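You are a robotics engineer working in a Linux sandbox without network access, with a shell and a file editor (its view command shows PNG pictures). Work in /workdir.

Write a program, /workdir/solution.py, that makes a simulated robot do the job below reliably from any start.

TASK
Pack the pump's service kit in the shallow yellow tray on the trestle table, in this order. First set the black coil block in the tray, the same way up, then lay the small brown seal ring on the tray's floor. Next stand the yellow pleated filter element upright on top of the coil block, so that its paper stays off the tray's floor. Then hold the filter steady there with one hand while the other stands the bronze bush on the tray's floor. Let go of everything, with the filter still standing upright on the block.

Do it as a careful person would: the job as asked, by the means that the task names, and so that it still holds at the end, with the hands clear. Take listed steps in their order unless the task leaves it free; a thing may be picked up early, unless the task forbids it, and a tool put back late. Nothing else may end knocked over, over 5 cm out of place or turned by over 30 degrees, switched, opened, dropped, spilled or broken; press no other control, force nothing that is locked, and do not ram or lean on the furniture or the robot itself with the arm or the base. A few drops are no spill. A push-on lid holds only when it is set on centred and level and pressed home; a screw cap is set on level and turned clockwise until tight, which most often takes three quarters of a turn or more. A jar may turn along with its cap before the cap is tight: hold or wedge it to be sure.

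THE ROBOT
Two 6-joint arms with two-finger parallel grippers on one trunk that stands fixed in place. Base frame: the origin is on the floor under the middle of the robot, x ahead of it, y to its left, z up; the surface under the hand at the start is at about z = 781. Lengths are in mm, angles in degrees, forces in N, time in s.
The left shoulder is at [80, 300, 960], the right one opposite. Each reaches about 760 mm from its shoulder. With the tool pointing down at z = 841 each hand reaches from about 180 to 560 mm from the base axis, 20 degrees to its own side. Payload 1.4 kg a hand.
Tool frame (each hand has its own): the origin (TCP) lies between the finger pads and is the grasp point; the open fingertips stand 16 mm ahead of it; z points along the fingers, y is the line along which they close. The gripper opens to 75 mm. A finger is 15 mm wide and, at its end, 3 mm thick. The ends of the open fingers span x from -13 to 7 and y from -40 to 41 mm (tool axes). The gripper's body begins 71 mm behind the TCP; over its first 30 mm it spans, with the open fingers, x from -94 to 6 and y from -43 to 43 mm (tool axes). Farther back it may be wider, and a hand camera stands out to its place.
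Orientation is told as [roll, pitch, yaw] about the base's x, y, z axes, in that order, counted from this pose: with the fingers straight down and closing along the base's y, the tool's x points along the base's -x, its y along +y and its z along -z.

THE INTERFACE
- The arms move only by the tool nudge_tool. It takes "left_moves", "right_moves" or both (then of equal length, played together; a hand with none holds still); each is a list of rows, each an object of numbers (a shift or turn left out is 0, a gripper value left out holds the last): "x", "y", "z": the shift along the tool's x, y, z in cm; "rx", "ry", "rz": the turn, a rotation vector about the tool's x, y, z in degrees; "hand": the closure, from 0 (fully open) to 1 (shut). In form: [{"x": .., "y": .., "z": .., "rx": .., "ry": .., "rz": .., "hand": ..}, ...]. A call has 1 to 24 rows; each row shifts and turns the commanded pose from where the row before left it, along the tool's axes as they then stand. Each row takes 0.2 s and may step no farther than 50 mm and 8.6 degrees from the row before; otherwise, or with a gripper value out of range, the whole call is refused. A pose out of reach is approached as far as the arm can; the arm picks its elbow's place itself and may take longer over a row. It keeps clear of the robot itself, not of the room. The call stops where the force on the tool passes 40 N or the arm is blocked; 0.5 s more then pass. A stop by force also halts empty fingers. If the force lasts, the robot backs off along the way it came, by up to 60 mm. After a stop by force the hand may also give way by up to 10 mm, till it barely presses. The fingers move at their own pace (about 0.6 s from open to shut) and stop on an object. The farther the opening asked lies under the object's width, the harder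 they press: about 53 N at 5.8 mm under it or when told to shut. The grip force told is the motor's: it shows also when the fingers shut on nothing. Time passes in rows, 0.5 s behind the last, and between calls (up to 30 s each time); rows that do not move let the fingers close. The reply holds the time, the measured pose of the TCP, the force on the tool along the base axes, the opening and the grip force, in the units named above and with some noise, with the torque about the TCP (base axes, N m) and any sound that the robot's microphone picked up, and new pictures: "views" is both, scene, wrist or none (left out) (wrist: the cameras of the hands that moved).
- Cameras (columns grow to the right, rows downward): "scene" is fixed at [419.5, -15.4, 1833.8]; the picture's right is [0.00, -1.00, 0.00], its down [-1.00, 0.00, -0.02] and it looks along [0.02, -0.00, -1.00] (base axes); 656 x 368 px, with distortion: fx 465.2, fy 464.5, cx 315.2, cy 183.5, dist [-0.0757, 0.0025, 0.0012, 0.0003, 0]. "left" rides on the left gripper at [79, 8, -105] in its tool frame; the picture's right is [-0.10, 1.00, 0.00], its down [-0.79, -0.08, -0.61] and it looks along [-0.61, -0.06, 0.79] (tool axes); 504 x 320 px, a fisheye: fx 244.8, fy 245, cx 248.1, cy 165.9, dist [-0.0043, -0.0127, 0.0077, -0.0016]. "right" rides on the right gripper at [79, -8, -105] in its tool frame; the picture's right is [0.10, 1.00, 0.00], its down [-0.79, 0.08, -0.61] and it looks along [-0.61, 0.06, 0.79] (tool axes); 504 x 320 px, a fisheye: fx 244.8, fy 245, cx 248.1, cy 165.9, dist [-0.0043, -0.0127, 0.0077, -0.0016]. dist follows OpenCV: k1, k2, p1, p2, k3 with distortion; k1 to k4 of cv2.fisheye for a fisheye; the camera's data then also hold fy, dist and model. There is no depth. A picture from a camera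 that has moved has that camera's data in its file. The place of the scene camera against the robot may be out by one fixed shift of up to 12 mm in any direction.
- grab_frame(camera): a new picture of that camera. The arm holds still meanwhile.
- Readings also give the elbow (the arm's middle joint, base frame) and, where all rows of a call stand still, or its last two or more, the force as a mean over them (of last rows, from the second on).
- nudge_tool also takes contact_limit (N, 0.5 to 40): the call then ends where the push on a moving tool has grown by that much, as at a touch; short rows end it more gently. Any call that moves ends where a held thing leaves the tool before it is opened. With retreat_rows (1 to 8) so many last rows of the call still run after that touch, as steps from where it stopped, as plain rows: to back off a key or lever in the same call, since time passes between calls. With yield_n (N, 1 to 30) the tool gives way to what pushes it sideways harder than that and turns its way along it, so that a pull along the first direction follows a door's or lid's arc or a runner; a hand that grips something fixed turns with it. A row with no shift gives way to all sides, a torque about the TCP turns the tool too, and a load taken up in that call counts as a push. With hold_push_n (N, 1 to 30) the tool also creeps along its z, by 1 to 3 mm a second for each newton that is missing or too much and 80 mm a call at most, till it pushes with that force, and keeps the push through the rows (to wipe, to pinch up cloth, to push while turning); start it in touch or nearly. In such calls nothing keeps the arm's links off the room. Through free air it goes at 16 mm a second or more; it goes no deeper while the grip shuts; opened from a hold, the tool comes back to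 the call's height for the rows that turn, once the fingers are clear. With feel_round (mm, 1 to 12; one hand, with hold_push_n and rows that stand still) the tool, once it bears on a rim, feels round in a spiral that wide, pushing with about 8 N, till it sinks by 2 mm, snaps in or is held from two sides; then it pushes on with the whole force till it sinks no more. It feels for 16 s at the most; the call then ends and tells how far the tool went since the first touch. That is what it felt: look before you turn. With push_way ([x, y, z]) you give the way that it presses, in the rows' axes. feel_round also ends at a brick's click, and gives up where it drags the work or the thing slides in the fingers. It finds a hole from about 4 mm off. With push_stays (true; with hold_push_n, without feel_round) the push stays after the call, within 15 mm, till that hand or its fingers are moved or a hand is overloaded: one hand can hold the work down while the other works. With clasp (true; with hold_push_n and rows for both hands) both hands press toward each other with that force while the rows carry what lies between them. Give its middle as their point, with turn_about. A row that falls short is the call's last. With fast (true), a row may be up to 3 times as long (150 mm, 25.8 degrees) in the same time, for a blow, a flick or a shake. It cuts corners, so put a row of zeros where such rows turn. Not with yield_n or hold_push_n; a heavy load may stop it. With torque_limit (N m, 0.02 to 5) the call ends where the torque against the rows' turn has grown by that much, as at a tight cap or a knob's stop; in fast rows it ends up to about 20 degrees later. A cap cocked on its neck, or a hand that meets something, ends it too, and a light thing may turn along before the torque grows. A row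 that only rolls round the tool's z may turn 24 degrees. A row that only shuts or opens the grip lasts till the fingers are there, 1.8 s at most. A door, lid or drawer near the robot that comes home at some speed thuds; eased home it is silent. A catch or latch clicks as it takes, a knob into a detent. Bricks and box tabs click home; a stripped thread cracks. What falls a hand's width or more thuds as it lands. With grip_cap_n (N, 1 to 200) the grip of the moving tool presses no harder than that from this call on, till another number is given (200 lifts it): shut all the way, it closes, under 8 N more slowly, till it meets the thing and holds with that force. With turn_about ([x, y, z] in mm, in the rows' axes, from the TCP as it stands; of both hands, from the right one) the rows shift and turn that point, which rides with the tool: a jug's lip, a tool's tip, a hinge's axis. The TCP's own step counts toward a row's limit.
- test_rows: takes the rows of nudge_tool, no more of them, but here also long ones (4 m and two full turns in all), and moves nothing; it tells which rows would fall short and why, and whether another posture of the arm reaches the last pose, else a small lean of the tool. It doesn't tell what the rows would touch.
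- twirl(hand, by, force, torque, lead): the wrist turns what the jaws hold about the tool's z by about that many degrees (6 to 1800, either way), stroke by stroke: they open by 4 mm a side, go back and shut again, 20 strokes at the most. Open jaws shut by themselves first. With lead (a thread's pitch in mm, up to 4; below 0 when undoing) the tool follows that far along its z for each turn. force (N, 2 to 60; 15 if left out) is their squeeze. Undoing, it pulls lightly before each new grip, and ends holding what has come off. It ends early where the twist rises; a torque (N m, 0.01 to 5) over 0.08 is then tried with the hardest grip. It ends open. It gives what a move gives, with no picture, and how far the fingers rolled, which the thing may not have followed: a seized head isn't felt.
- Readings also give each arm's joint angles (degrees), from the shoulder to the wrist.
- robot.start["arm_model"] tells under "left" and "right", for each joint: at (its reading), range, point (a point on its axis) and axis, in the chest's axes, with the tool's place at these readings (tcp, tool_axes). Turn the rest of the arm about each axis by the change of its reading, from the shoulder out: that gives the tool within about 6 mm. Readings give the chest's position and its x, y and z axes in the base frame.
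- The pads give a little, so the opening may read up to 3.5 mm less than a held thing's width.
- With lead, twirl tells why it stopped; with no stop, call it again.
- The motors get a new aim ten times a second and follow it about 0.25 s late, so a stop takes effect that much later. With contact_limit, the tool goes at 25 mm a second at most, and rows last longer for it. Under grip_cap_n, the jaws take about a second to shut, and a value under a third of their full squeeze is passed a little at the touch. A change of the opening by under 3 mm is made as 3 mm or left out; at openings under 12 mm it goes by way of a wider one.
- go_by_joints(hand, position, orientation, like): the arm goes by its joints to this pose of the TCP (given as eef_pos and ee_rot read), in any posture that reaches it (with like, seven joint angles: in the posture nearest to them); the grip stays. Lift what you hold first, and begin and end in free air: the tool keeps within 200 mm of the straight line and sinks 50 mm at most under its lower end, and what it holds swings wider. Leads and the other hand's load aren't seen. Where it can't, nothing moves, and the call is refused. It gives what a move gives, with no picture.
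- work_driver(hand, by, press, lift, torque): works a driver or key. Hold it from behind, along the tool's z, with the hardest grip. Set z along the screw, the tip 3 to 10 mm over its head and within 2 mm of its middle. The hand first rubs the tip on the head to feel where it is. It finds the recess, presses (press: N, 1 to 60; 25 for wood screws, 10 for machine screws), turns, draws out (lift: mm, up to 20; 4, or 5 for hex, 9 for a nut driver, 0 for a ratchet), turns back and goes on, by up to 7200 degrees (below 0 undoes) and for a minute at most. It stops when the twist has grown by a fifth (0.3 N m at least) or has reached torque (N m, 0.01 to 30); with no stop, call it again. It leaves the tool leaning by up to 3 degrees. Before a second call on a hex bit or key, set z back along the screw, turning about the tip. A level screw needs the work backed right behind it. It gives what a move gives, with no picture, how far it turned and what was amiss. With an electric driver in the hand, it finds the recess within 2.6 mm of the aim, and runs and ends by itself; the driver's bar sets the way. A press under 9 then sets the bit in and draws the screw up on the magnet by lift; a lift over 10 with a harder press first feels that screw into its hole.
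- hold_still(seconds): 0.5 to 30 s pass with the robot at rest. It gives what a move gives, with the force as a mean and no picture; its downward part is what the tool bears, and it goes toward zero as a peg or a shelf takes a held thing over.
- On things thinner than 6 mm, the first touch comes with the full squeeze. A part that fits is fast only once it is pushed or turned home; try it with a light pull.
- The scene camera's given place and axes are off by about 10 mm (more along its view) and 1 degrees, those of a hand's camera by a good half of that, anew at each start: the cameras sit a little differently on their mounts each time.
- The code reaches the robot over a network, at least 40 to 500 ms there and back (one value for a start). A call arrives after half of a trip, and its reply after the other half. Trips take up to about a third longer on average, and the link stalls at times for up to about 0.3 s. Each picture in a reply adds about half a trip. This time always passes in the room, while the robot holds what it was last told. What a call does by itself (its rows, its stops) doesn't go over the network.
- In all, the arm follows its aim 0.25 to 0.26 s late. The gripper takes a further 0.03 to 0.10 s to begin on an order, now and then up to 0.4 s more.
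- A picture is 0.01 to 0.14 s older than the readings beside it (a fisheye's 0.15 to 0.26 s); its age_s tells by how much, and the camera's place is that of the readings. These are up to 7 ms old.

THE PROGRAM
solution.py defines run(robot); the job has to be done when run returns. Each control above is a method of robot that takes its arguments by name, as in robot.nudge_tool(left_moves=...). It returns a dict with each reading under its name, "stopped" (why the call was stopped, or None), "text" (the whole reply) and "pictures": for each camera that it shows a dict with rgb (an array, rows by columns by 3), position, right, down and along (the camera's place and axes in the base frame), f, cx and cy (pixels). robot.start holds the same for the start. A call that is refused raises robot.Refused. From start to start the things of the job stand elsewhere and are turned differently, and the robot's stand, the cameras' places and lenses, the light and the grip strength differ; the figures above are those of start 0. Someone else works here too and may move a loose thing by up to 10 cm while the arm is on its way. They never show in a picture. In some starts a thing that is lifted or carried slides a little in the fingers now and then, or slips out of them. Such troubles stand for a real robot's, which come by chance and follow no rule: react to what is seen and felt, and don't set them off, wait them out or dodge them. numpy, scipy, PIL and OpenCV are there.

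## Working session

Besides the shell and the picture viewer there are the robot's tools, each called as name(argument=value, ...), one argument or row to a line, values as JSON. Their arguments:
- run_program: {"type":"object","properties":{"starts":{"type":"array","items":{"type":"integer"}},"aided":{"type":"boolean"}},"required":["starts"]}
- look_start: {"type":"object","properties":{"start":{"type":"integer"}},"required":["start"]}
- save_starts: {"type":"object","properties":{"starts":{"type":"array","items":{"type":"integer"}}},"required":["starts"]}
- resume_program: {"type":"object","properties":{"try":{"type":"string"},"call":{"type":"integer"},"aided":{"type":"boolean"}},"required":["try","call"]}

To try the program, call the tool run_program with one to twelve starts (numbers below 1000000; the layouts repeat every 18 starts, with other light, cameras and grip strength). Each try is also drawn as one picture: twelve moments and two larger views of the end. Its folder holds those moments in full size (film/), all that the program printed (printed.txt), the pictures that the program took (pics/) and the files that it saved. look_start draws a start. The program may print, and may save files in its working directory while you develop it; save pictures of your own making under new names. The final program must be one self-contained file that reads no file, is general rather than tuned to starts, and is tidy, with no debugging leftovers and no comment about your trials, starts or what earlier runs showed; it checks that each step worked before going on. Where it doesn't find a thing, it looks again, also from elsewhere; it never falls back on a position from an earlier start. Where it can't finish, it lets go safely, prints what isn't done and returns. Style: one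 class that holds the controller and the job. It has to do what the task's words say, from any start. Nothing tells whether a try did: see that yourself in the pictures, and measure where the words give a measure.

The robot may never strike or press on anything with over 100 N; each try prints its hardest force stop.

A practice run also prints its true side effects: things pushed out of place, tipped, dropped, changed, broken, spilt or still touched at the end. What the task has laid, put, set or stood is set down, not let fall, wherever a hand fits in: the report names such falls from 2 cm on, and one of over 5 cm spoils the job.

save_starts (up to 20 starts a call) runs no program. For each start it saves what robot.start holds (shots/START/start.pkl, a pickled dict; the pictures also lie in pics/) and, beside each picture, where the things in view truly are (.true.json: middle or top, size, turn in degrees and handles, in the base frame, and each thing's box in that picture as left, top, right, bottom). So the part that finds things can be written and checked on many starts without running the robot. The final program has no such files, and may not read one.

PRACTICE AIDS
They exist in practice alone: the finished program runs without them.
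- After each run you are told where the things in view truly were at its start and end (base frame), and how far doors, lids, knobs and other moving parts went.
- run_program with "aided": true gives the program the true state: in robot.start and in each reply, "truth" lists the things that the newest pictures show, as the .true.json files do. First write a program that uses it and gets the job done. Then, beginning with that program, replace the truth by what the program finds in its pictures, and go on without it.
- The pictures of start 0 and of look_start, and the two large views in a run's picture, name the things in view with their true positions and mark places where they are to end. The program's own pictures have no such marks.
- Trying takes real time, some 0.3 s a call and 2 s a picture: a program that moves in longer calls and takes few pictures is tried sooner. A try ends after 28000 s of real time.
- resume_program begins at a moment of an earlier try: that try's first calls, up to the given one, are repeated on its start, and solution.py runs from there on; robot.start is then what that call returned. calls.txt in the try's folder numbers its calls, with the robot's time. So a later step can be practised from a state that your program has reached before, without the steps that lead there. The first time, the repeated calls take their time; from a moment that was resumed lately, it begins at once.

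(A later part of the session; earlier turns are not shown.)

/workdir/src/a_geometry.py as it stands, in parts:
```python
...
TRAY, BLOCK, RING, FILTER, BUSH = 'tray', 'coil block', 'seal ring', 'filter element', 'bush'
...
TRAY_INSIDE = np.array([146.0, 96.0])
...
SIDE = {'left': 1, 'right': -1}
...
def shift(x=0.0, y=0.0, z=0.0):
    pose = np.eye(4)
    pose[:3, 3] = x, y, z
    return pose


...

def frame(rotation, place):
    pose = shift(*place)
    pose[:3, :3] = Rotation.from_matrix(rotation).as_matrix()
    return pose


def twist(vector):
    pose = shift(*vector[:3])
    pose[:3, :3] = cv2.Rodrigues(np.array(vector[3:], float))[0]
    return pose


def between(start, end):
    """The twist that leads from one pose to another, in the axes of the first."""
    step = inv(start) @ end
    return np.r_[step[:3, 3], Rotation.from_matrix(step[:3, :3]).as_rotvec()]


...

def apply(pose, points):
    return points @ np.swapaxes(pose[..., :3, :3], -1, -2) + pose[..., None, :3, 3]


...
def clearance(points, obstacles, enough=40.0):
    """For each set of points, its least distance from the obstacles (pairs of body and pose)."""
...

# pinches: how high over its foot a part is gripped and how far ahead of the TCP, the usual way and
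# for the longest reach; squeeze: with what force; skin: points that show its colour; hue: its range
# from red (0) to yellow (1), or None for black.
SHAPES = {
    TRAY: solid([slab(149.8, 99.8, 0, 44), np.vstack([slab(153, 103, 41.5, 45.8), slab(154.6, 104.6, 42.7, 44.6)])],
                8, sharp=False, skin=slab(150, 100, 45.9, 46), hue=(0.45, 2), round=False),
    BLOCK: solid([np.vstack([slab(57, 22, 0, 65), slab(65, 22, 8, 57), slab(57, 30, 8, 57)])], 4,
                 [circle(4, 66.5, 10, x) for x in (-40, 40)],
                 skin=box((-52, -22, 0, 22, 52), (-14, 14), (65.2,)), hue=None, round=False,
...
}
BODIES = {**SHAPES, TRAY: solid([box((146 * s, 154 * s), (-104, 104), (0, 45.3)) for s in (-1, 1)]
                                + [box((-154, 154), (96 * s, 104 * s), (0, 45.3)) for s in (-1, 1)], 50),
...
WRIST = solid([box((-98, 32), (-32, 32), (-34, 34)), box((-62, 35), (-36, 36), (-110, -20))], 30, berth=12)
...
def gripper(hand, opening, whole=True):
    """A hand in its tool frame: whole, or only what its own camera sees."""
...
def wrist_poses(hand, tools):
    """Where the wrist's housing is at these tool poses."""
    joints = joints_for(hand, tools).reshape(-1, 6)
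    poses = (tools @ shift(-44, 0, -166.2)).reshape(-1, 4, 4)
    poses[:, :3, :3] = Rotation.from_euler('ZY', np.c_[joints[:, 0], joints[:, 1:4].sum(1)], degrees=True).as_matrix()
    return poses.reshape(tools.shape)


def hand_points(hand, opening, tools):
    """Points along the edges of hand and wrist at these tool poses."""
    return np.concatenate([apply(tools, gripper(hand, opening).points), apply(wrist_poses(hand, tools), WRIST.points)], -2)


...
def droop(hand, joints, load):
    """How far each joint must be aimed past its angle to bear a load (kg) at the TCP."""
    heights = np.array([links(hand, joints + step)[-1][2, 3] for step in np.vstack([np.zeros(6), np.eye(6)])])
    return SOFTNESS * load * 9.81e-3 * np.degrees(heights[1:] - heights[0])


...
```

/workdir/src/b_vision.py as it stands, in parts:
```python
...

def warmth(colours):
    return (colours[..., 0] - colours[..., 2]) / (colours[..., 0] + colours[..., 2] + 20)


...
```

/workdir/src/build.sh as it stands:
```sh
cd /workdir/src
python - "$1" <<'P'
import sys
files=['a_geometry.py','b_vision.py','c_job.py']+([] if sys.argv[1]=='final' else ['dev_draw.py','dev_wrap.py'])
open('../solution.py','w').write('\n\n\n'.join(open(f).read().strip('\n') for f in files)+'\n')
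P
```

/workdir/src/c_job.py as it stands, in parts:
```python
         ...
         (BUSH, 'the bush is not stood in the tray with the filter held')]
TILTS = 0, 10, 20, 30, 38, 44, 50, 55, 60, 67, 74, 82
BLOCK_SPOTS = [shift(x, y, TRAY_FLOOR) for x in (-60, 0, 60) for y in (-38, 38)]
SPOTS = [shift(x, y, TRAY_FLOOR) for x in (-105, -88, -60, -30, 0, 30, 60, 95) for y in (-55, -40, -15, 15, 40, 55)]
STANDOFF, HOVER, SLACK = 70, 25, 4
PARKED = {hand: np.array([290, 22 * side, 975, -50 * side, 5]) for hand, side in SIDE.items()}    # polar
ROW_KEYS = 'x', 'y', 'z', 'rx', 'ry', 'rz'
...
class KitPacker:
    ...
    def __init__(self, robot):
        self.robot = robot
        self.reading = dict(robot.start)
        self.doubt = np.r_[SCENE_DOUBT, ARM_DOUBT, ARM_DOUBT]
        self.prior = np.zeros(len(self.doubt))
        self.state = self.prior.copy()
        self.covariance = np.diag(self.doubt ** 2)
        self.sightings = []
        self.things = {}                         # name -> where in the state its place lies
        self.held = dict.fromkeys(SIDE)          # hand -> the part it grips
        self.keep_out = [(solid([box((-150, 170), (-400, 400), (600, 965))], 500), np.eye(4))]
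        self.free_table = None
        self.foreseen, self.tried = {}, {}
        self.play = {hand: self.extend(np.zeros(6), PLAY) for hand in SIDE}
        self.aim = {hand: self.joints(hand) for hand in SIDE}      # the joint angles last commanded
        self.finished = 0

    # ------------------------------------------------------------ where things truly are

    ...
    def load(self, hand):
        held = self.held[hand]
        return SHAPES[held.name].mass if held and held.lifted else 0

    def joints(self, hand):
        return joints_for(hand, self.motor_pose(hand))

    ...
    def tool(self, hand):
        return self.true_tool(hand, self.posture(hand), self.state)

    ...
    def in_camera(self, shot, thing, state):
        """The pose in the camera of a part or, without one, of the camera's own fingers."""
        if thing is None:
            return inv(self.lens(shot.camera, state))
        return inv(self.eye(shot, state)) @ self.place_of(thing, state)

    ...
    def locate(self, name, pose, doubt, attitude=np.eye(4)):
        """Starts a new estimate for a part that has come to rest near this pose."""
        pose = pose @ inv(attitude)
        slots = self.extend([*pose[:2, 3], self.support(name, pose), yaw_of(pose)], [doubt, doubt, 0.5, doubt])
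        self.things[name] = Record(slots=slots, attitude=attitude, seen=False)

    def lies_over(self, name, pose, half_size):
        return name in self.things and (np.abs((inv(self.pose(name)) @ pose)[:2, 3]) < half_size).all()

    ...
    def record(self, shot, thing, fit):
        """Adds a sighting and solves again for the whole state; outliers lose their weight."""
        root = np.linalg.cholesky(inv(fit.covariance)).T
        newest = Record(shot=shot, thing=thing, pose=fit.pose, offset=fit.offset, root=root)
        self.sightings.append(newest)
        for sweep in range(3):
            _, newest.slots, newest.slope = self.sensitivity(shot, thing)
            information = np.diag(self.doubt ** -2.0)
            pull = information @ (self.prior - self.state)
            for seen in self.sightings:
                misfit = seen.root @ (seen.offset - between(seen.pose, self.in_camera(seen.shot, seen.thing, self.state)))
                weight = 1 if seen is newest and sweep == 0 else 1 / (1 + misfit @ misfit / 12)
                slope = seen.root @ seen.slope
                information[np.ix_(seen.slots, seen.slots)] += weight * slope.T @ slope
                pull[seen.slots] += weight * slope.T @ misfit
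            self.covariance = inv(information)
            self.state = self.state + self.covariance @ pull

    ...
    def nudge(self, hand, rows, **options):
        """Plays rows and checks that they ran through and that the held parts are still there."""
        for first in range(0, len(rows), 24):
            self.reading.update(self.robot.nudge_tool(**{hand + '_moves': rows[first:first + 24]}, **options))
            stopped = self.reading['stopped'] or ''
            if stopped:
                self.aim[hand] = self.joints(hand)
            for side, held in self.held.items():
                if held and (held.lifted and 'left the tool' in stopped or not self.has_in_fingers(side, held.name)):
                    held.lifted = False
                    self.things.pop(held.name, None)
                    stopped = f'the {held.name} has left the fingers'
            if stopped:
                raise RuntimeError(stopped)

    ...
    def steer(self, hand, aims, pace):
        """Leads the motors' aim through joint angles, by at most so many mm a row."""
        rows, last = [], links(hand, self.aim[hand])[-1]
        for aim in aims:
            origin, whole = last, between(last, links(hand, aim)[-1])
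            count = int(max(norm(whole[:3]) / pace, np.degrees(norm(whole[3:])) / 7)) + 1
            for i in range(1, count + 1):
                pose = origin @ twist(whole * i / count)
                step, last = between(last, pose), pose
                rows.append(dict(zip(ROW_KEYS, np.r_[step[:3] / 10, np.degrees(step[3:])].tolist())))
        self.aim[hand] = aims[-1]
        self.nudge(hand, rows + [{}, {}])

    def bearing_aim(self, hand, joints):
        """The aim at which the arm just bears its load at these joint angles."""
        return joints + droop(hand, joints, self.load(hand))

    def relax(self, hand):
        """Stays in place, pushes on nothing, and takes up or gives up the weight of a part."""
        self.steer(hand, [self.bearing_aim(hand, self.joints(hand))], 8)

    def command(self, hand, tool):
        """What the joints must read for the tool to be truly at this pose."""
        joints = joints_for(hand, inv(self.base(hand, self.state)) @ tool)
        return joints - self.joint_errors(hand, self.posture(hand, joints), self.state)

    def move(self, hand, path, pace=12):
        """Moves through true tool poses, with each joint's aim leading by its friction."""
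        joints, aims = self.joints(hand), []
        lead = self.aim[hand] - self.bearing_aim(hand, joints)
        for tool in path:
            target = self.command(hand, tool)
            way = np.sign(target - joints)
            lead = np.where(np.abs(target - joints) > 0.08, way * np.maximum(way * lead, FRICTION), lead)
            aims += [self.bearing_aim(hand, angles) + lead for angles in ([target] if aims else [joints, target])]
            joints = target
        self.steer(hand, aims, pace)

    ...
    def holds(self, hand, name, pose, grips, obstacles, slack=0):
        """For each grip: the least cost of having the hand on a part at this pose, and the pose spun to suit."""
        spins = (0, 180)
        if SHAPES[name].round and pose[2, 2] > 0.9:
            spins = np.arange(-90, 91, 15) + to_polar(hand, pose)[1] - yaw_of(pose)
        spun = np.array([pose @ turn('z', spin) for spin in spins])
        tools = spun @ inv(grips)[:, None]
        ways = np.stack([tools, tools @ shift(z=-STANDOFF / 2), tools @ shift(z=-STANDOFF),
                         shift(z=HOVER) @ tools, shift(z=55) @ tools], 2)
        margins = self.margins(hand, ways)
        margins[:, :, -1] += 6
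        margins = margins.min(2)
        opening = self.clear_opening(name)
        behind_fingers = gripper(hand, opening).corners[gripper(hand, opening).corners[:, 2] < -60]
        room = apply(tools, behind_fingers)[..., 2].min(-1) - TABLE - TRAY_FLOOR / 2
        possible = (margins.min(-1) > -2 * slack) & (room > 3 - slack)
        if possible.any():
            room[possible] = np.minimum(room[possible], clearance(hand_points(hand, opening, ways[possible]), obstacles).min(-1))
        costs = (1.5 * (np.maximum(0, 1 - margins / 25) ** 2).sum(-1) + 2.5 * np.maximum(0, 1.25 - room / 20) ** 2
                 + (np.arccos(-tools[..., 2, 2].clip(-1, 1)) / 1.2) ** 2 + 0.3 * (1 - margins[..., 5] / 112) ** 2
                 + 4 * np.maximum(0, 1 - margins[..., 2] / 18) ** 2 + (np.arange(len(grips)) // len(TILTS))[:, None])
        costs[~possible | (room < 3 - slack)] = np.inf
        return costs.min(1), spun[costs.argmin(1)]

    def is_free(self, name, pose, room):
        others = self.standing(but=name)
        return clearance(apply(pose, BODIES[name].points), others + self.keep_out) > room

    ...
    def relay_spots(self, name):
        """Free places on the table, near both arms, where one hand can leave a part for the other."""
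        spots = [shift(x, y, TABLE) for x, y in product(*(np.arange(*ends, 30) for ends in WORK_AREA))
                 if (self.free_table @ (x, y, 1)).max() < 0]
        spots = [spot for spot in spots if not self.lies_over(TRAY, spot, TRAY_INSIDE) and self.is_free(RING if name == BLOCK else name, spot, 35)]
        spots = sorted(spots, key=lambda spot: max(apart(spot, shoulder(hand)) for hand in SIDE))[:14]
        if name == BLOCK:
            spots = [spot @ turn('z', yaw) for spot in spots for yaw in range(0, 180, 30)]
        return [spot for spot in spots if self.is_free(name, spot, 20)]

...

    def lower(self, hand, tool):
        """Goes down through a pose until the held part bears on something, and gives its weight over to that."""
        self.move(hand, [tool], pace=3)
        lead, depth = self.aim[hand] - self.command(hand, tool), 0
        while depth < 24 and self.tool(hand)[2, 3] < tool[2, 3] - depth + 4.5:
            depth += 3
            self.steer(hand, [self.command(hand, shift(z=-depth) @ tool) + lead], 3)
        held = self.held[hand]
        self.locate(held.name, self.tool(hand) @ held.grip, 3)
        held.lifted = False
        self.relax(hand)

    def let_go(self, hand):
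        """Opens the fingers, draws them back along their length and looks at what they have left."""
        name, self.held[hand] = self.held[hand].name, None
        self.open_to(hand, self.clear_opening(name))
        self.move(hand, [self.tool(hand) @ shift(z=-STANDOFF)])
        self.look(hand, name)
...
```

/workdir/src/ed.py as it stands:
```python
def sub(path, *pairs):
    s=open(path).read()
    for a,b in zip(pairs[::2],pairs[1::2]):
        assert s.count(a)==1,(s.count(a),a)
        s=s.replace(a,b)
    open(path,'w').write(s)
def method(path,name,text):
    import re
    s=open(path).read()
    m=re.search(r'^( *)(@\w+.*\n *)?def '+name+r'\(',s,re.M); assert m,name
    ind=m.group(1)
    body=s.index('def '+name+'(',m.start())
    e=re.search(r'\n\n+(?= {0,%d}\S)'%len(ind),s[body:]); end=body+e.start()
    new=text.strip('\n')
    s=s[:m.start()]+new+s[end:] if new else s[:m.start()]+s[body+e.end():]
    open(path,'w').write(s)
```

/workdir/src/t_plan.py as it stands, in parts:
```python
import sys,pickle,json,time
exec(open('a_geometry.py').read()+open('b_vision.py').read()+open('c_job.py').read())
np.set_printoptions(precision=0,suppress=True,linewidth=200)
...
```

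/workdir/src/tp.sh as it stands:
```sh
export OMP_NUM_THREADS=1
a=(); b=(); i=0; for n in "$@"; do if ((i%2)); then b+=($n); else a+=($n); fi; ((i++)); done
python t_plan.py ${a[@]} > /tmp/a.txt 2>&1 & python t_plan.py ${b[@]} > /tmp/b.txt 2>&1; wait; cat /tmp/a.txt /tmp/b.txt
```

```bash
cd /workdir/src; cat > /tmp/e4.py <<'E'
from ed import *
sub('c_job.py',
"""        self.finished = 0

""","""        self.borne = dict.fromkeys(SIDE, 0)                        # the load that these allow for
        self.finished = 0

""",
"""            if stopped:
                self.aim[hand] = self.joints(hand)
""","""            if stopped:
                self.aim[hand], self.borne[hand] = self.joints(hand), 0
""",
"""                    held.lifted = False
                    self.things.pop""","""                    held.lifted, self.borne[side] = False, 0
                    self.things.pop""",
"        self.aim[hand] = aims[-1]\n","        self.aim[hand], self.borne[hand] = aims[-1], self.load(hand)\n",
"lead = self.aim[hand] - self.bearing_aim(hand, joints)","lead = self.aim[hand] - joints - droop(hand, joints, self.borne[hand])",
"""        self.relax(hand)
        self.move(hand, [shift(z=HOVER) @ tool], pace=6)""","""        self.move(hand, [shift(z=HOVER) @ tool], pace=7)""",
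'"""Stays in place, pushes on nothing, and takes up or gives up the weight of a part."""','"""Stays in place and pushes on nothing."""')
method('c_job.py','lower','''
    def lower(self, hand, tool):
        """Goes down through a pose until the held part bears on something, and gives its weight over to that."""
        try:
            self.move(hand, [tool], pace=3)
            lead, depth = self.aim[hand] - self.command(hand, tool), 0
            while depth < 24 and self.tool(hand)[2, 3] < tool[2, 3] - depth + 4.5:
                depth += 3
                self.steer(hand, [self.command(hand, shift(z=-depth) @ tool) + lead], 3)
        except RuntimeError as stop:
            if 'blocked' not in str(stop):
                raise
        held = self.held[hand]
        self.locate(held.name, self.tool(hand) @ held.grip, 3)
        held.lifted = False
        self.relax(hand)
''')
E
PYTHONPATH=$PYTHONPATH:. python /tmp/e4.py; awk 'length>120{print FILENAME": "FNR": "length}' a_geometry.py b_vision.py c_job.py; ls ../shots | wc -l; grep -h "has left\|left the tool" ../runs/00[78]*/out.txt | grep STOP | cut -c1-220
```

```text
a_geometry.py: 287: 123
c_job.py: 138: 122
c_job.py: 482: 129
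c_job.py: 529: 147
18
    #173 t422 l 15 rows [761.9 219.5 937.5] F [-0.6 -0.4  0. ] op 0.0 11.9  STOP stopped in row 5 (left hand): the held thing left the tool; the commanded pose is now the measured one
    #101 t284 r 7 rows [589.3 173.3 963. ] F [-5.2 -4.2 -1.3] op 41.9 0.1  STOP stopped in row 6 (right hand): the held thing left the tool; the commanded pose is now the measured one
    #121 t333 r 7 rows [584.9 177.5 976.5] F [-0.3 -0.1  0.2] op 42.1 0.1  STOP stopped in row 6 (right hand): the held thing left the tool; the commanded pose is now the measured one
    #180 t484 l 6 rows [500.7 296.7 885.7] F [0.8 0.6 1. ] op 0.0 3.5  STOP stopped in row 5 (left hand): the held thing left the tool; the commanded pose is now the measured one
    #169 t458 l 24 rows [490.2 -22.9 899.2] F [-1.8  1.4 -0.5] op 0.0 0.1  STOP stopped in row 17 (left hand): the held thing left the tool; the commanded pose is now the measured one
    #101 t255 l 7 rows [509.9 176.8 973.9] F [ 1.3  0.1 -2. ] op 28.3 0.2  STOP stopped in row 7 (left hand): the held thing left the tool; the commanded pose is now the measured one
    #44 t119 r 6 rows [489.   13.7 963.1] F [ 0.1 -0.2 -2.5] op 0.0 36.3  STOP stopped in row 6 (right hand): the held thing left the tool; the commanded pose is now the measured one
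```

```bash
cd /workdir/src; cat > /tmp/e5.py <<'E'
from ed import *
sub('a_geometry.py',
"""    return np.concatenate([apply(tools, gripper(hand, opening).points), apply(wrist_poses(hand, tools), WRIST.points)], -2)
""","""    wrist = apply(wrist_poses(hand, tools), WRIST.points)
    return np.concatenate([apply(tools, gripper(hand, opening).points), wrist], -2)
""",
"""# pinches: how high over its foot a part is gripped and how far ahead of the TCP, the usual way and
# for the longest reach; squeeze: with what force; skin: points that show its colour; hue: its range
# from red (0) to yellow (1), or None for black.
""","""# skin: points that show a part's colour; hue: its range from red (0) to yellow (1), or None for black;
# width: across the grip; give: how much less the opening may read; squeeze: the grip's force;
# pinches: how high over its foot it is gripped and how far ahead of the TCP, best first, the others
# for longer reach; relay_cost: the planner's price for setting it down on the way.
""",
"BODIES = {**SHAPES,","# What must not be touched: the tray is hollow here.\nBODIES = {**SHAPES,",
'''def frame(rotation, place):
''','''def frame(rotation, place):
    """A pose from a nearly orthogonal matrix and a place."""
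''',
'''def twist(vector):
''','''def twist(vector):
    """The pose that a twist leads to."""
''',
'''def apply(pose, points):
''','''def apply(pose, points):
    """Points carried by one pose or by each of many."""
''')
sub('b_vision.py',
'''def warmth(colours):
''','''def warmth(colours):
    """How far colours lean from blue to red, whatever their brightness."""
''')
sub('c_job.py',
"""                misfit = seen.root @ (seen.offset - between(seen.pose, self.in_camera(seen.shot, seen.thing, self.state)))
""","""                expected = self.in_camera(seen.shot, seen.thing, self.state)
                misfit = seen.root @ (seen.offset - between(seen.pose, expected))
""",
"""            room[possible] = np.minimum(room[possible], clearance(hand_points(hand, opening, ways[possible]), obstacles).min(-1))
""","""            points = hand_points(hand, opening, ways[possible])
            room[possible] = np.minimum(room[possible], clearance(points, obstacles).min(-1))
""",
"""        spots = [spot for spot in spots if not self.lies_over(TRAY, spot, TRAY_INSIDE) and self.is_free(RING if name == BLOCK else name, spot, 35)]
""","""        spots = [spot for spot in spots if not self.lies_over(TRAY, spot, TRAY_INSIDE)
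                 and self.is_free(RING if name == BLOCK else name, spot, 35)]
""",
"""TILTS = 0, 10, 20, 30, 38, 44, 50, 55, 60, 67, 74, 82
BLOCK_SPOTS""","""TILTS = 0, 10, 20, 30, 38, 44, 50, 55, 60, 67, 74, 82      # of the hand at a grip; more tilt reaches farther
# Places in the tray's own frame, for the block and for the small parts.
BLOCK_SPOTS""",
"STANDOFF, HOVER, SLACK = 70, 25, 4\n","""STANDOFF, HOVER = 70, 25           # how far a hand stops short of a grip, and a part over its place
SLACK = 4                          # how much the planner's margins may be cut where nothing else works
""")
E
PYTHONPATH=$PYTHONPATH:. python /tmp/e5.py; bash build.sh final; python -m pyflakes ../solution.py 2>&1 | head; awk 'length>120' ../solution.py; wc ../solution.py; cp ../solution.py ../dev/final_v1.py
```

```text
python3.13: No module named pyflakes
 1300  8289 67232 ../solution.py
```

```bash
cd /workdir/src; (nohup bash tp.sh $(seq 25 64) > /tmp/tp_all.txt 2>&1 &)
```

```text
(no output)
```

run_program(
  starts=[101,102,103,104,105,106,107,108,109,110,111,112],
)

```text
start 101: the program ran to its end; ended at 453 s after 171 calls; force stops 0; side effects: none; picture: runs/009_start101/film.png
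truly, at the start (base frame, mm): coil block middle [456.0, 97.0, 813.0], turned 77.0 degrees; kit tray middle [573.0, -113.0, 803.0], turned 179.0 degrees; small shaft seal middle [355.0, 216.0, 786.0], turned -146.0 degrees; filter element middle [634.0, 150.0, 841.0], turned 136.0 degrees; large bronze bush middle [589.0, 250.0, 798.0], turned 162.0 degrees; gear pump middle [492.0, -379.0, 837.0], turned -80.0 degrees; yellow rag middle [553.0, -567.0, 792.0], its own corners [[471.0, -515.0, 784.0], [470.0, -527.0, 789.0], [457.0, -537.0, 791.0], [475.0, -513.0, 801.0]], 28% lying open
truly, at the end (base frame, mm): coil block middle [629.0, -152.0, 817.0], turned 0.0 degrees; kit tray middle [573.0, -113.0, 803.0], turned 179.0 degrees; small shaft seal middle [512.0, -153.0, 790.0], turned 126.0 degrees; filter element middle [633.0, -152.0, 910.0], turned 97.0 degrees; large bronze bush middle [478.0, -71.0, 802.0], turned 171.0 degrees; gear pump middle [492.0, -379.0, 837.0], turned -80.0 degrees; yellow rag middle [553.0, -567.0, 792.0], its own corners [[471.0, -515.0, 784.0], [470.0, -527.0, 789.0], [457.0, -537.0, 791.0], [475.0, -513.0, 801.0]], 28% lying open
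The kit is packed.

start 102: the program ran to its end; ended at 1696 s after 538 calls; force stops 0; side effects: g cartridge tipped; picture: runs/009_start102/film.png
truly, at the start (base frame, mm): coil block middle [375.0, 126.0, 813.0], turned -158.0 degrees; kit tray middle [545.0, -157.0, 803.0], turned -25.0 degrees; small shaft seal middle [508.0, 184.0, 786.0], turned 156.0 degrees; filter element middle [705.0, 75.0, 841.0], turned 166.0 degrees; large bronze bush middle [575.0, 54.0, 798.0], turned -78.0 degrees; gear pump middle [492.0, -429.0, 837.0], turned -80.0 degrees; yellow rag middle [553.0, -617.0, 792.0], its own corners [[471.0, -565.0, 784.0], [470.0, -577.0, 789.0], [457.0, -587.0, 791.0], [475.0, -563.0, 801.0]], 28% lying open
truly, at the end (base frame, mm): coil block middle [585.0, -217.0, 817.0], turned 156.0 degrees; kit tray middle [545.0, -157.0, 803.0], turned -25.0 degrees; small shaft seal middle [563.0, -121.0, 790.0], turned 145.0 degrees; filter element middle [617.0, -124.0, 839.0], turned 96.0 degrees; large bronze bush middle [566.0, 51.0, 798.0], turned -78.0 degrees; gear pump middle [492.0, -429.0, 837.0], turned -80.0 degrees; yellow rag middle [553.0, -617.0, 792.0], its own corners [[471.0, -565.0, 784.0], [470.0, -577.0, 789.0], [457.0, -587.0, 791.0], [475.0, -563.0, 801.0]], 28% lying open; hardener pail middle [500.0, 810.0, 924.0], turned -60.0 degrees
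Trying again: the seal ring has moved.
Trying again: the filter element is not where it was.
Trying again: the filter element is not where it was.
Trying again: the filter element is not where it was.
Trying again: the filter element is not where it was.
Trying again: the filter element is not where it was.
Trying again: the filter element is not where it was.
Trying again: the filter element is not where it was.
Trying again: the filter element is not where it was.
Trying again: the filter element is not where it was.
Trying again: the filter element is not where it was.
Trying again: the filter element is not where it was.
Trying again: the filter element is not where it was.
Trying again: the filter element is not where it was.
Trying again: the filter element is not where it was.
Not done: the filter is not stood on the coil block.
Not done: the bush is not stood in the tray with the filter held.

start 103: the program ran to its end; ended at 627 s after 241 calls; force stops 0; side effects: none; picture: runs/009_start103/film.png
truly, at the start (base frame, mm): coil block middle [437.0, 28.0, 813.0], turned 175.0 degrees; kit tray middle [506.0, -149.0, 803.0], turned 6.0 degrees; small shaft seal middle [534.0, 289.0, 786.0], turned 174.0 degrees; filter element middle [687.0, 47.0, 841.0], turned 51.0 degrees; large bronze bush middle [544.0, 172.0, 798.0], turned 41.0 degrees; gear pump middle [542.0, -379.0, 837.0], turned -80.0 degrees; yellow rag middle [603.0, -567.0, 792.0], its own corners [[521.0, -515.0, 784.0], [520.0, -527.0, 789.0], [507.0, -537.0, 791.0], [525.0, -513.0, 801.0]], 28% lying open
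truly, at the end (base frame, mm): coil block middle [569.0, -181.0, 817.0], turned -174.0 degrees; kit tray middle [506.0, -149.0, 803.0], turned 6.0 degrees; small shaft seal middle [502.0, -110.0, 790.0], turned -174.0 degrees; filter element middle [569.0, -183.0, 910.0], turned 10.0 degrees; large bronze bush middle [415.0, -115.0, 802.0], turned -52.0 degrees; gear pump middle [542.0, -379.0, 837.0], turned -80.0 degrees; yellow rag middle [603.0, -567.0, 792.0], its own corners [[521.0, -515.0, 784.0], [520.0, -527.0, 789.0], [507.0, -537.0, 791.0], [525.0, -513.0, 801.0]], 28% lying open
Trying again: the bush has left the fingers.
The kit is packed.

start 104: the program ran to its end; ended at 592 s after 240 calls; force stops 0; side effects: none; picture: runs/009_start104/film.png
truly, at the start (base frame, mm): coil block middle [355.0, 72.0, 813.0], turned 159.0 degrees; kit tray middle [450.0, -164.0, 803.0], turned -178.0 degrees; small shaft seal middle [346.0, 235.0, 786.0], turned 47.0 degrees; filter element middle [657.0, 86.0, 841.0], turned 25.0 degrees; large bronze bush middle [614.0, -19.0, 798.0], turned -77.0 degrees; gear pump middle [492.0, -429.0, 837.0], turned -80.0 degrees; yellow rag middle [553.0, -617.0, 792.0], its own corners [[471.0, -565.0, 784.0], [470.0, -577.0, 789.0], [457.0, -587.0, 791.0], [475.0, -563.0, 801.0]], 28% lying open
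truly, at the end (base frame, mm): coil block middle [507.0, -123.0, 817.0], turned -177.0 degrees; kit tray middle [450.0, -164.0, 803.0], turned -178.0 degrees; small shaft seal middle [480.0, -203.0, 790.0], turned -122.0 degrees; filter element middle [510.0, -125.0, 910.0], turned 0.0 degrees; large bronze bush middle [362.0, -153.0, 802.0], turned -131.0 degrees; gear pump middle [492.0, -429.0, 837.0], turned -80.0 degrees; yellow rag middle [553.0, -617.0, 792.0], its own corners [[471.0, -565.0, 784.0], [470.0, -577.0, 789.0], [457.0, -587.0, 791.0], [475.0, -563.0, 801.0]], 28% lying open; hardener pail middle [500.0, 810.0, 924.0], turned -60.0 degrees
Trying again: the seal ring has moved.
Trying again: the left hand cannot have the filter element there.
The kit is packed.

start 105: the program ran to its end; ended at 629 s after 238 calls; force stops 0; side effects: none; picture: runs/009_start105/film.png
truly, at the start (base frame, mm): coil block middle [459.0, 23.0, 813.0], turned 26.0 degrees; kit tray middle [436.0, -215.0, 803.0], turned -176.0 degrees; small shaft seal middle [488.0, 138.0, 786.0], turned -178.0 degrees; filter element middle [649.0, -2.0, 841.0], turned 86.0 degrees; large bronze bush middle [586.0, 90.0, 798.0], turned -158.0 degrees; gear pump middle [492.0, -479.0, 837.0], turned -80.0 degrees; yellow rag middle [553.0, -667.0, 792.0], its own corners [[471.0, -615.0, 784.0], [470.0, -627.0, 789.0], [457.0, -637.0, 791.0], [475.0, -613.0, 801.0]], 28% lying open
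truly, at the end (base frame, mm): coil block middle [497.0, -247.0, 817.0], turned 4.0 degrees; kit tray middle [436.0, -215.0, 803.0], turned -176.0 degrees; small shaft seal middle [460.0, -174.0, 790.0], turned -138.0 degrees; filter element middle [503.0, -248.0, 910.0], turned 66.0 degrees; large bronze bush middle [347.0, -207.0, 802.0], turned 147.0 degrees; gear pump middle [492.0, -479.0, 837.0], turned -80.0 degrees; yellow rag middle [553.0, -667.0, 792.0], its own corners [[471.0, -615.0, 784.0], [470.0, -627.0, 789.0], [457.0, -637.0, 791.0], [475.0, -613.0, 801.0]], 28% lying open; hardener pail middle [500.0, 760.0, 924.0], turned -60.0 degrees; pail lid middle [500.0, 760.0, 1075.0], turned -60.0 degrees
Trying again: the bush has left the fingers.
The kit is packed.

start 106: the program ran to its end; ended at 438 s after 185 calls; force stops 0; side effects: none; picture: runs/009_start106/film.png
truly, at the start (base frame, mm): coil block middle [297.0, 130.0, 813.0], turned -131.0 degrees; kit tray middle [374.0, -142.0, 803.0], turned -179.0 degrees; small shaft seal middle [480.0, 290.0, 786.0], turned 147.0 degrees; filter element middle [506.0, 182.0, 841.0], turned -84.0 degrees; large bronze bush middle [577.0, 185.0, 798.0], turned 93.0 degrees; gear pump middle [442.0, -379.0, 837.0], turned -80.0 degrees; yellow rag middle [503.0, -567.0, 792.0], its own corners [[421.0, -515.0, 784.0], [420.0, -527.0, 789.0], [407.0, -537.0, 791.0], [425.0, -513.0, 801.0]], 28% lying open
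truly, at the end (base frame, mm): coil block middle [315.0, -182.0, 817.0], turned -179.0 degrees; kit tray middle [375.0, -142.0, 803.0], turned -179.0 degrees; small shaft seal middle [309.0, -82.0, 790.0], turned 50.0 degrees; filter element middle [315.0, -181.0, 910.0], turned -132.0 degrees; large bronze bush middle [434.0, -123.0, 802.0], turned 27.0 degrees; gear pump middle [442.0, -379.0, 837.0], turned -80.0 degrees; yellow rag middle [503.0, -567.0, 792.0], its own corners [[421.0, -515.0, 784.0], [420.0, -527.0, 789.0], [407.0, -537.0, 791.0], [425.0, -513.0, 801.0]], 28% lying open
Trying again: the coil block has moved.
The kit is packed.

start 107: the program ran to its end; ended at 994 s after 349 calls; force stops 0; side effects: none; picture: runs/009_start107/film.png
truly, at the start (base frame, mm): coil block middle [439.0, -16.0, 813.0], turned -58.0 degrees; kit tray middle [510.0, -220.0, 803.0], turned 178.0 degrees; small shaft seal middle [383.0, 179.0, 786.0], turned -16.0 degrees; filter element middle [559.0, 66.0, 841.0], turned -129.0 degrees; large bronze bush middle [692.0, 142.0, 798.0], turned -63.0 degrees; gear pump middle [492.0, -429.0, 837.0], turned -80.0 degrees; yellow rag middle [553.0, -617.0, 792.0], its own corners [[471.0, -565.0, 784.0], [470.0, -577.0, 789.0], [457.0, -587.0, 791.0], [475.0, -563.0, 801.0]], 28% lying open
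truly, at the end (base frame, mm): coil block middle [568.0, -261.0, 817.0], turned 178.0 degrees; kit tray middle [510.0, -220.0, 803.0], turned 178.0 degrees; small shaft seal middle [467.0, -19.0, 786.0], turned 20.0 degrees; filter element middle [559.0, 66.0, 841.0], turned -129.0 degrees; large bronze bush middle [692.0, 142.0, 798.0], turned -63.0 degrees; gear pump middle [492.0, -429.0, 837.0], turned -80.0 degrees; yellow rag middle [553.0, -617.0, 792.0], its own corners [[471.0, -565.0, 784.0], [470.0, -577.0, 789.0], [457.0, -587.0, 791.0], [475.0, -563.0, 801.0]], 28% lying open; hardener pail middle [500.0, 810.0, 924.0], turned -60.0 degrees
Trying again: the seal ring has moved.
Trying again: the seal ring has left the fingers.
Trying again: the seal ring is not where it was.
Trying again: the seal ring is not where it was.
Trying again: the seal ring is not where it was.
Trying again: the seal ring is not where it was.
Trying again: the seal ring is not where it was.
Trying again: the seal ring is not where it was.
Trying again: the seal ring is not where it was.
Trying again: the seal ring is not where it was.
Trying again: the seal ring is not where it was.
Trying again: the seal ring is not where it was.
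Trying again: the seal ring is not where it was.
Trying again: the seal ring is not where it was.
Trying again: the seal ring is not where it was.
Not done: the seal ring is not laid in the tray.
Not done: the filter is not stood on the coil block.
Not done: the bush is not stood in the tray with the filter held.

start 108: the program ran to its end; ended at 473 s after 204 calls; force stops 0; side effects: none; picture: runs/009_start108/film.png
truly, at the start (base frame, mm): coil block middle [465.0, -8.0, 813.0], turned 72.0 degrees; kit tray middle [608.0, -253.0, 803.0], turned 2.0 degrees; small shaft seal middle [479.0, 237.0, 786.0], turned -46.0 degrees; filter element middle [634.0, -5.0, 841.0], turned -74.0 degrees; large bronze bush middle [617.0, 118.0, 798.0], turned -155.0 degrees; gear pump middle [492.0, -479.0, 837.0], turned -80.0 degrees; yellow rag middle [553.0, -667.0, 792.0], its own corners [[471.0, -615.0, 784.0], [470.0, -627.0, 789.0], [457.0, -637.0, 791.0], [475.0, -613.0, 801.0]], 28% lying open
truly, at the end (base frame, mm): coil block middle [608.0, -291.0, 817.0], turned 2.0 degrees; kit tray middle [608.0, -253.0, 803.0], turned 2.0 degrees; small shaft seal middle [504.0, -296.0, 790.0], turned -111.0 degrees; filter element middle [614.0, -290.0, 910.0], turned -100.0 degrees; large bronze bush middle [505.0, -207.0, 802.0], turned 175.0 degrees; gear pump middle [492.0, -479.0, 837.0], turned -80.0 degrees; yellow rag middle [553.0, -667.0, 792.0], its own corners [[471.0, -615.0, 784.0], [470.0, -627.0, 789.0], [457.0, -637.0, 791.0], [475.0, -613.0, 801.0]], 28% lying open; hardener pail middle [500.0, 760.0, 924.0], turned -60.0 degrees; pail lid middle [500.0, 760.0, 1075.0], turned -60.0 degrees
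Trying again: the coil block is not where it was.
The kit is packed.

start 109: the program ran to its end; ended at 421 s after 175 calls; force stops 0; side effects: none; picture: runs/009_start109/film.png
truly, at the start (base frame, mm): coil block middle [491.0, 28.0, 813.0], turned -24.0 degrees; kit tray middle [554.0, -190.0, 803.0], turned 14.0 degrees; small shaft seal middle [357.0, 92.0, 786.0], turned -143.0 degrees; filter element middle [629.0, 12.0, 841.0], turned -17.0 degrees; large bronze bush middle [629.0, 204.0, 798.0], turned 118.0 degrees; gear pump middle [492.0, -429.0, 837.0], turned -80.0 degrees; yellow rag middle [553.0, -617.0, 792.0], its own corners [[471.0, -565.0, 784.0], [470.0, -577.0, 789.0], [457.0, -587.0, 791.0], [475.0, -563.0, 801.0]], 28% lying open
truly, at the end (base frame, mm): coil block middle [621.0, -213.0, 817.0], turned 14.0 degrees; kit tray middle [554.0, -190.0, 803.0], turned 14.0 degrees; small shaft seal middle [508.0, -257.0, 790.0], turned 110.0 degrees; filter element middle [623.0, -211.0, 910.0], turned -37.0 degrees; large bronze bush middle [459.0, -171.0, 802.0], turned 62.0 degrees; gear pump middle [492.0, -429.0, 837.0], turned -80.0 degrees; yellow rag middle [553.0, -617.0, 792.0], its own corners [[471.0, -565.0, 784.0], [470.0, -577.0, 789.0], [457.0, -587.0, 791.0], [475.0, -563.0, 801.0]], 28% lying open; hardener pail middle [500.0, 810.0, 924.0], turned -60.0 degrees
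The kit is packed.

start 110: the program ran to its end; ended at 538 s after 218 calls; force stops 0; side effects: none; picture: runs/009_start110/film.png
truly, at the start (base frame, mm): coil block middle [368.0, 21.0, 813.0], turned -95.0 degrees; kit tray middle [417.0, -252.0, 803.0], turned 0.0 degrees; small shaft seal middle [488.0, 124.0, 786.0], turned -17.0 degrees; filter element middle [537.0, 24.0, 841.0], turned 170.0 degrees; large bronze bush middle [669.0, 107.0, 798.0], turned -128.0 degrees; gear pump middle [492.0, -479.0, 837.0], turned -80.0 degrees; yellow rag middle [553.0, -667.0, 792.0], its own corners [[471.0, -615.0, 784.0], [470.0, -627.0, 789.0], [457.0, -637.0, 791.0], [475.0, -613.0, 801.0]], 28% lying open
truly, at the end (base frame, mm): coil block middle [477.0, -288.0, 817.0], turned 180.0 degrees; kit tray middle [417.0, -252.0, 803.0], turned 0.0 degrees; small shaft seal middle [417.0, -212.0, 790.0], turned -39.0 degrees; filter element middle [478.0, -286.0, 910.0], turned 137.0 degrees; large bronze bush middle [357.0, -232.0, 802.0], turned 161.0 degrees; gear pump middle [492.0, -479.0, 837.0], turned -80.0 degrees; yellow rag middle [553.0, -667.0, 792.0], its own corners [[471.0, -615.0, 784.0], [470.0, -627.0, 789.0], [457.0, -637.0, 791.0], [475.0, -613.0, 801.0]], 28% lying open; hardener pail middle [500.0, 760.0, 924.0], turned -60.0 degrees; pail lid middle [500.0, 760.0, 1075.0], turned -60.0 degrees
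Trying again: the coil block has moved.
The kit is packed.

start 111: the program ran to its end; ended at 573 s after 227 calls; force stops 0; side effects: none; picture: runs/009_start111/film.png
truly, at the start (base frame, mm): coil block middle [424.0, 92.0, 813.0], turned -47.0 degrees; kit tray middle [504.0, -148.0, 803.0], turned 179.0 degrees; small shaft seal middle [615.0, 296.0, 786.0], turned 94.0 degrees; filter element middle [577.0, 87.0, 841.0], turned 165.0 degrees; large bronze bush middle [762.0, 222.0, 798.0], turned 13.0 degrees; gear pump middle [542.0, -379.0, 837.0], turned -80.0 degrees; yellow rag middle [603.0, -567.0, 792.0], its own corners [[521.0, -515.0, 784.0], [520.0, -527.0, 789.0], [507.0, -537.0, 791.0], [525.0, -513.0, 801.0]], 28% lying open
truly, at the end (base frame, mm): coil block middle [443.0, -102.0, 817.0], turned 6.0 degrees; kit tray middle [503.0, -147.0, 803.0], turned 180.0 degrees; small shaft seal middle [501.0, -186.0, 790.0], turned -44.0 degrees; filter element middle [452.0, -110.0, 910.0], turned 137.0 degrees; large bronze bush middle [594.0, -109.0, 802.0], turned -33.0 degrees; gear pump middle [542.0, -379.0, 837.0], turned -80.0 degrees; yellow rag middle [603.0, -567.0, 792.0], its own corners [[521.0, -515.0, 784.0], [520.0, -527.0, 789.0], [507.0, -537.0, 791.0], [525.0, -513.0, 801.0]], 28% lying open
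Trying again: the filter element has left the fingers.
The kit is packed.

start 112: the program ran to its end; ended at 476 s after 194 calls; force stops 0; side effects: none; picture: runs/009_start112/film.png
truly, at the start (base frame, mm): coil block middle [415.0, 100.0, 813.0], turned -153.0 degrees; kit tray middle [470.0, -112.0, 803.0], turned 9.0 degrees; small shaft seal middle [446.0, 238.0, 786.0], turned -56.0 degrees; filter element middle [648.0, 89.0, 841.0], turned -64.0 degrees; large bronze bush middle [685.0, 241.0, 798.0], turned -58.0 degrees; gear pump middle [492.0, -379.0, 837.0], turned -80.0 degrees; yellow rag middle [553.0, -567.0, 792.0], its own corners [[471.0, -515.0, 784.0], [470.0, -527.0, 789.0], [457.0, -537.0, 791.0], [475.0, -513.0, 801.0]], 28% lying open
truly, at the end (base frame, mm): coil block middle [418.0, -158.0, 817.0], turned -170.0 degrees; kit tray middle [470.0, -112.0, 803.0], turned 9.0 degrees; small shaft seal middle [403.0, -67.0, 790.0], turned -123.0 degrees; filter element middle [419.0, -164.0, 910.0], turned -97.0 degrees; large bronze bush middle [526.0, -85.0, 802.0], turned -122.0 degrees; gear pump middle [492.0, -379.0, 837.0], turned -80.0 degrees; yellow rag middle [553.0, -567.0, 792.0], its own corners [[471.0, -515.0, 784.0], [470.0, -527.0, 789.0], [457.0, -537.0, 791.0], [475.0, -513.0, 801.0]], 28% lying open
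Trying again: the fingers did not close on the seal ring.
The kit is packed.
```

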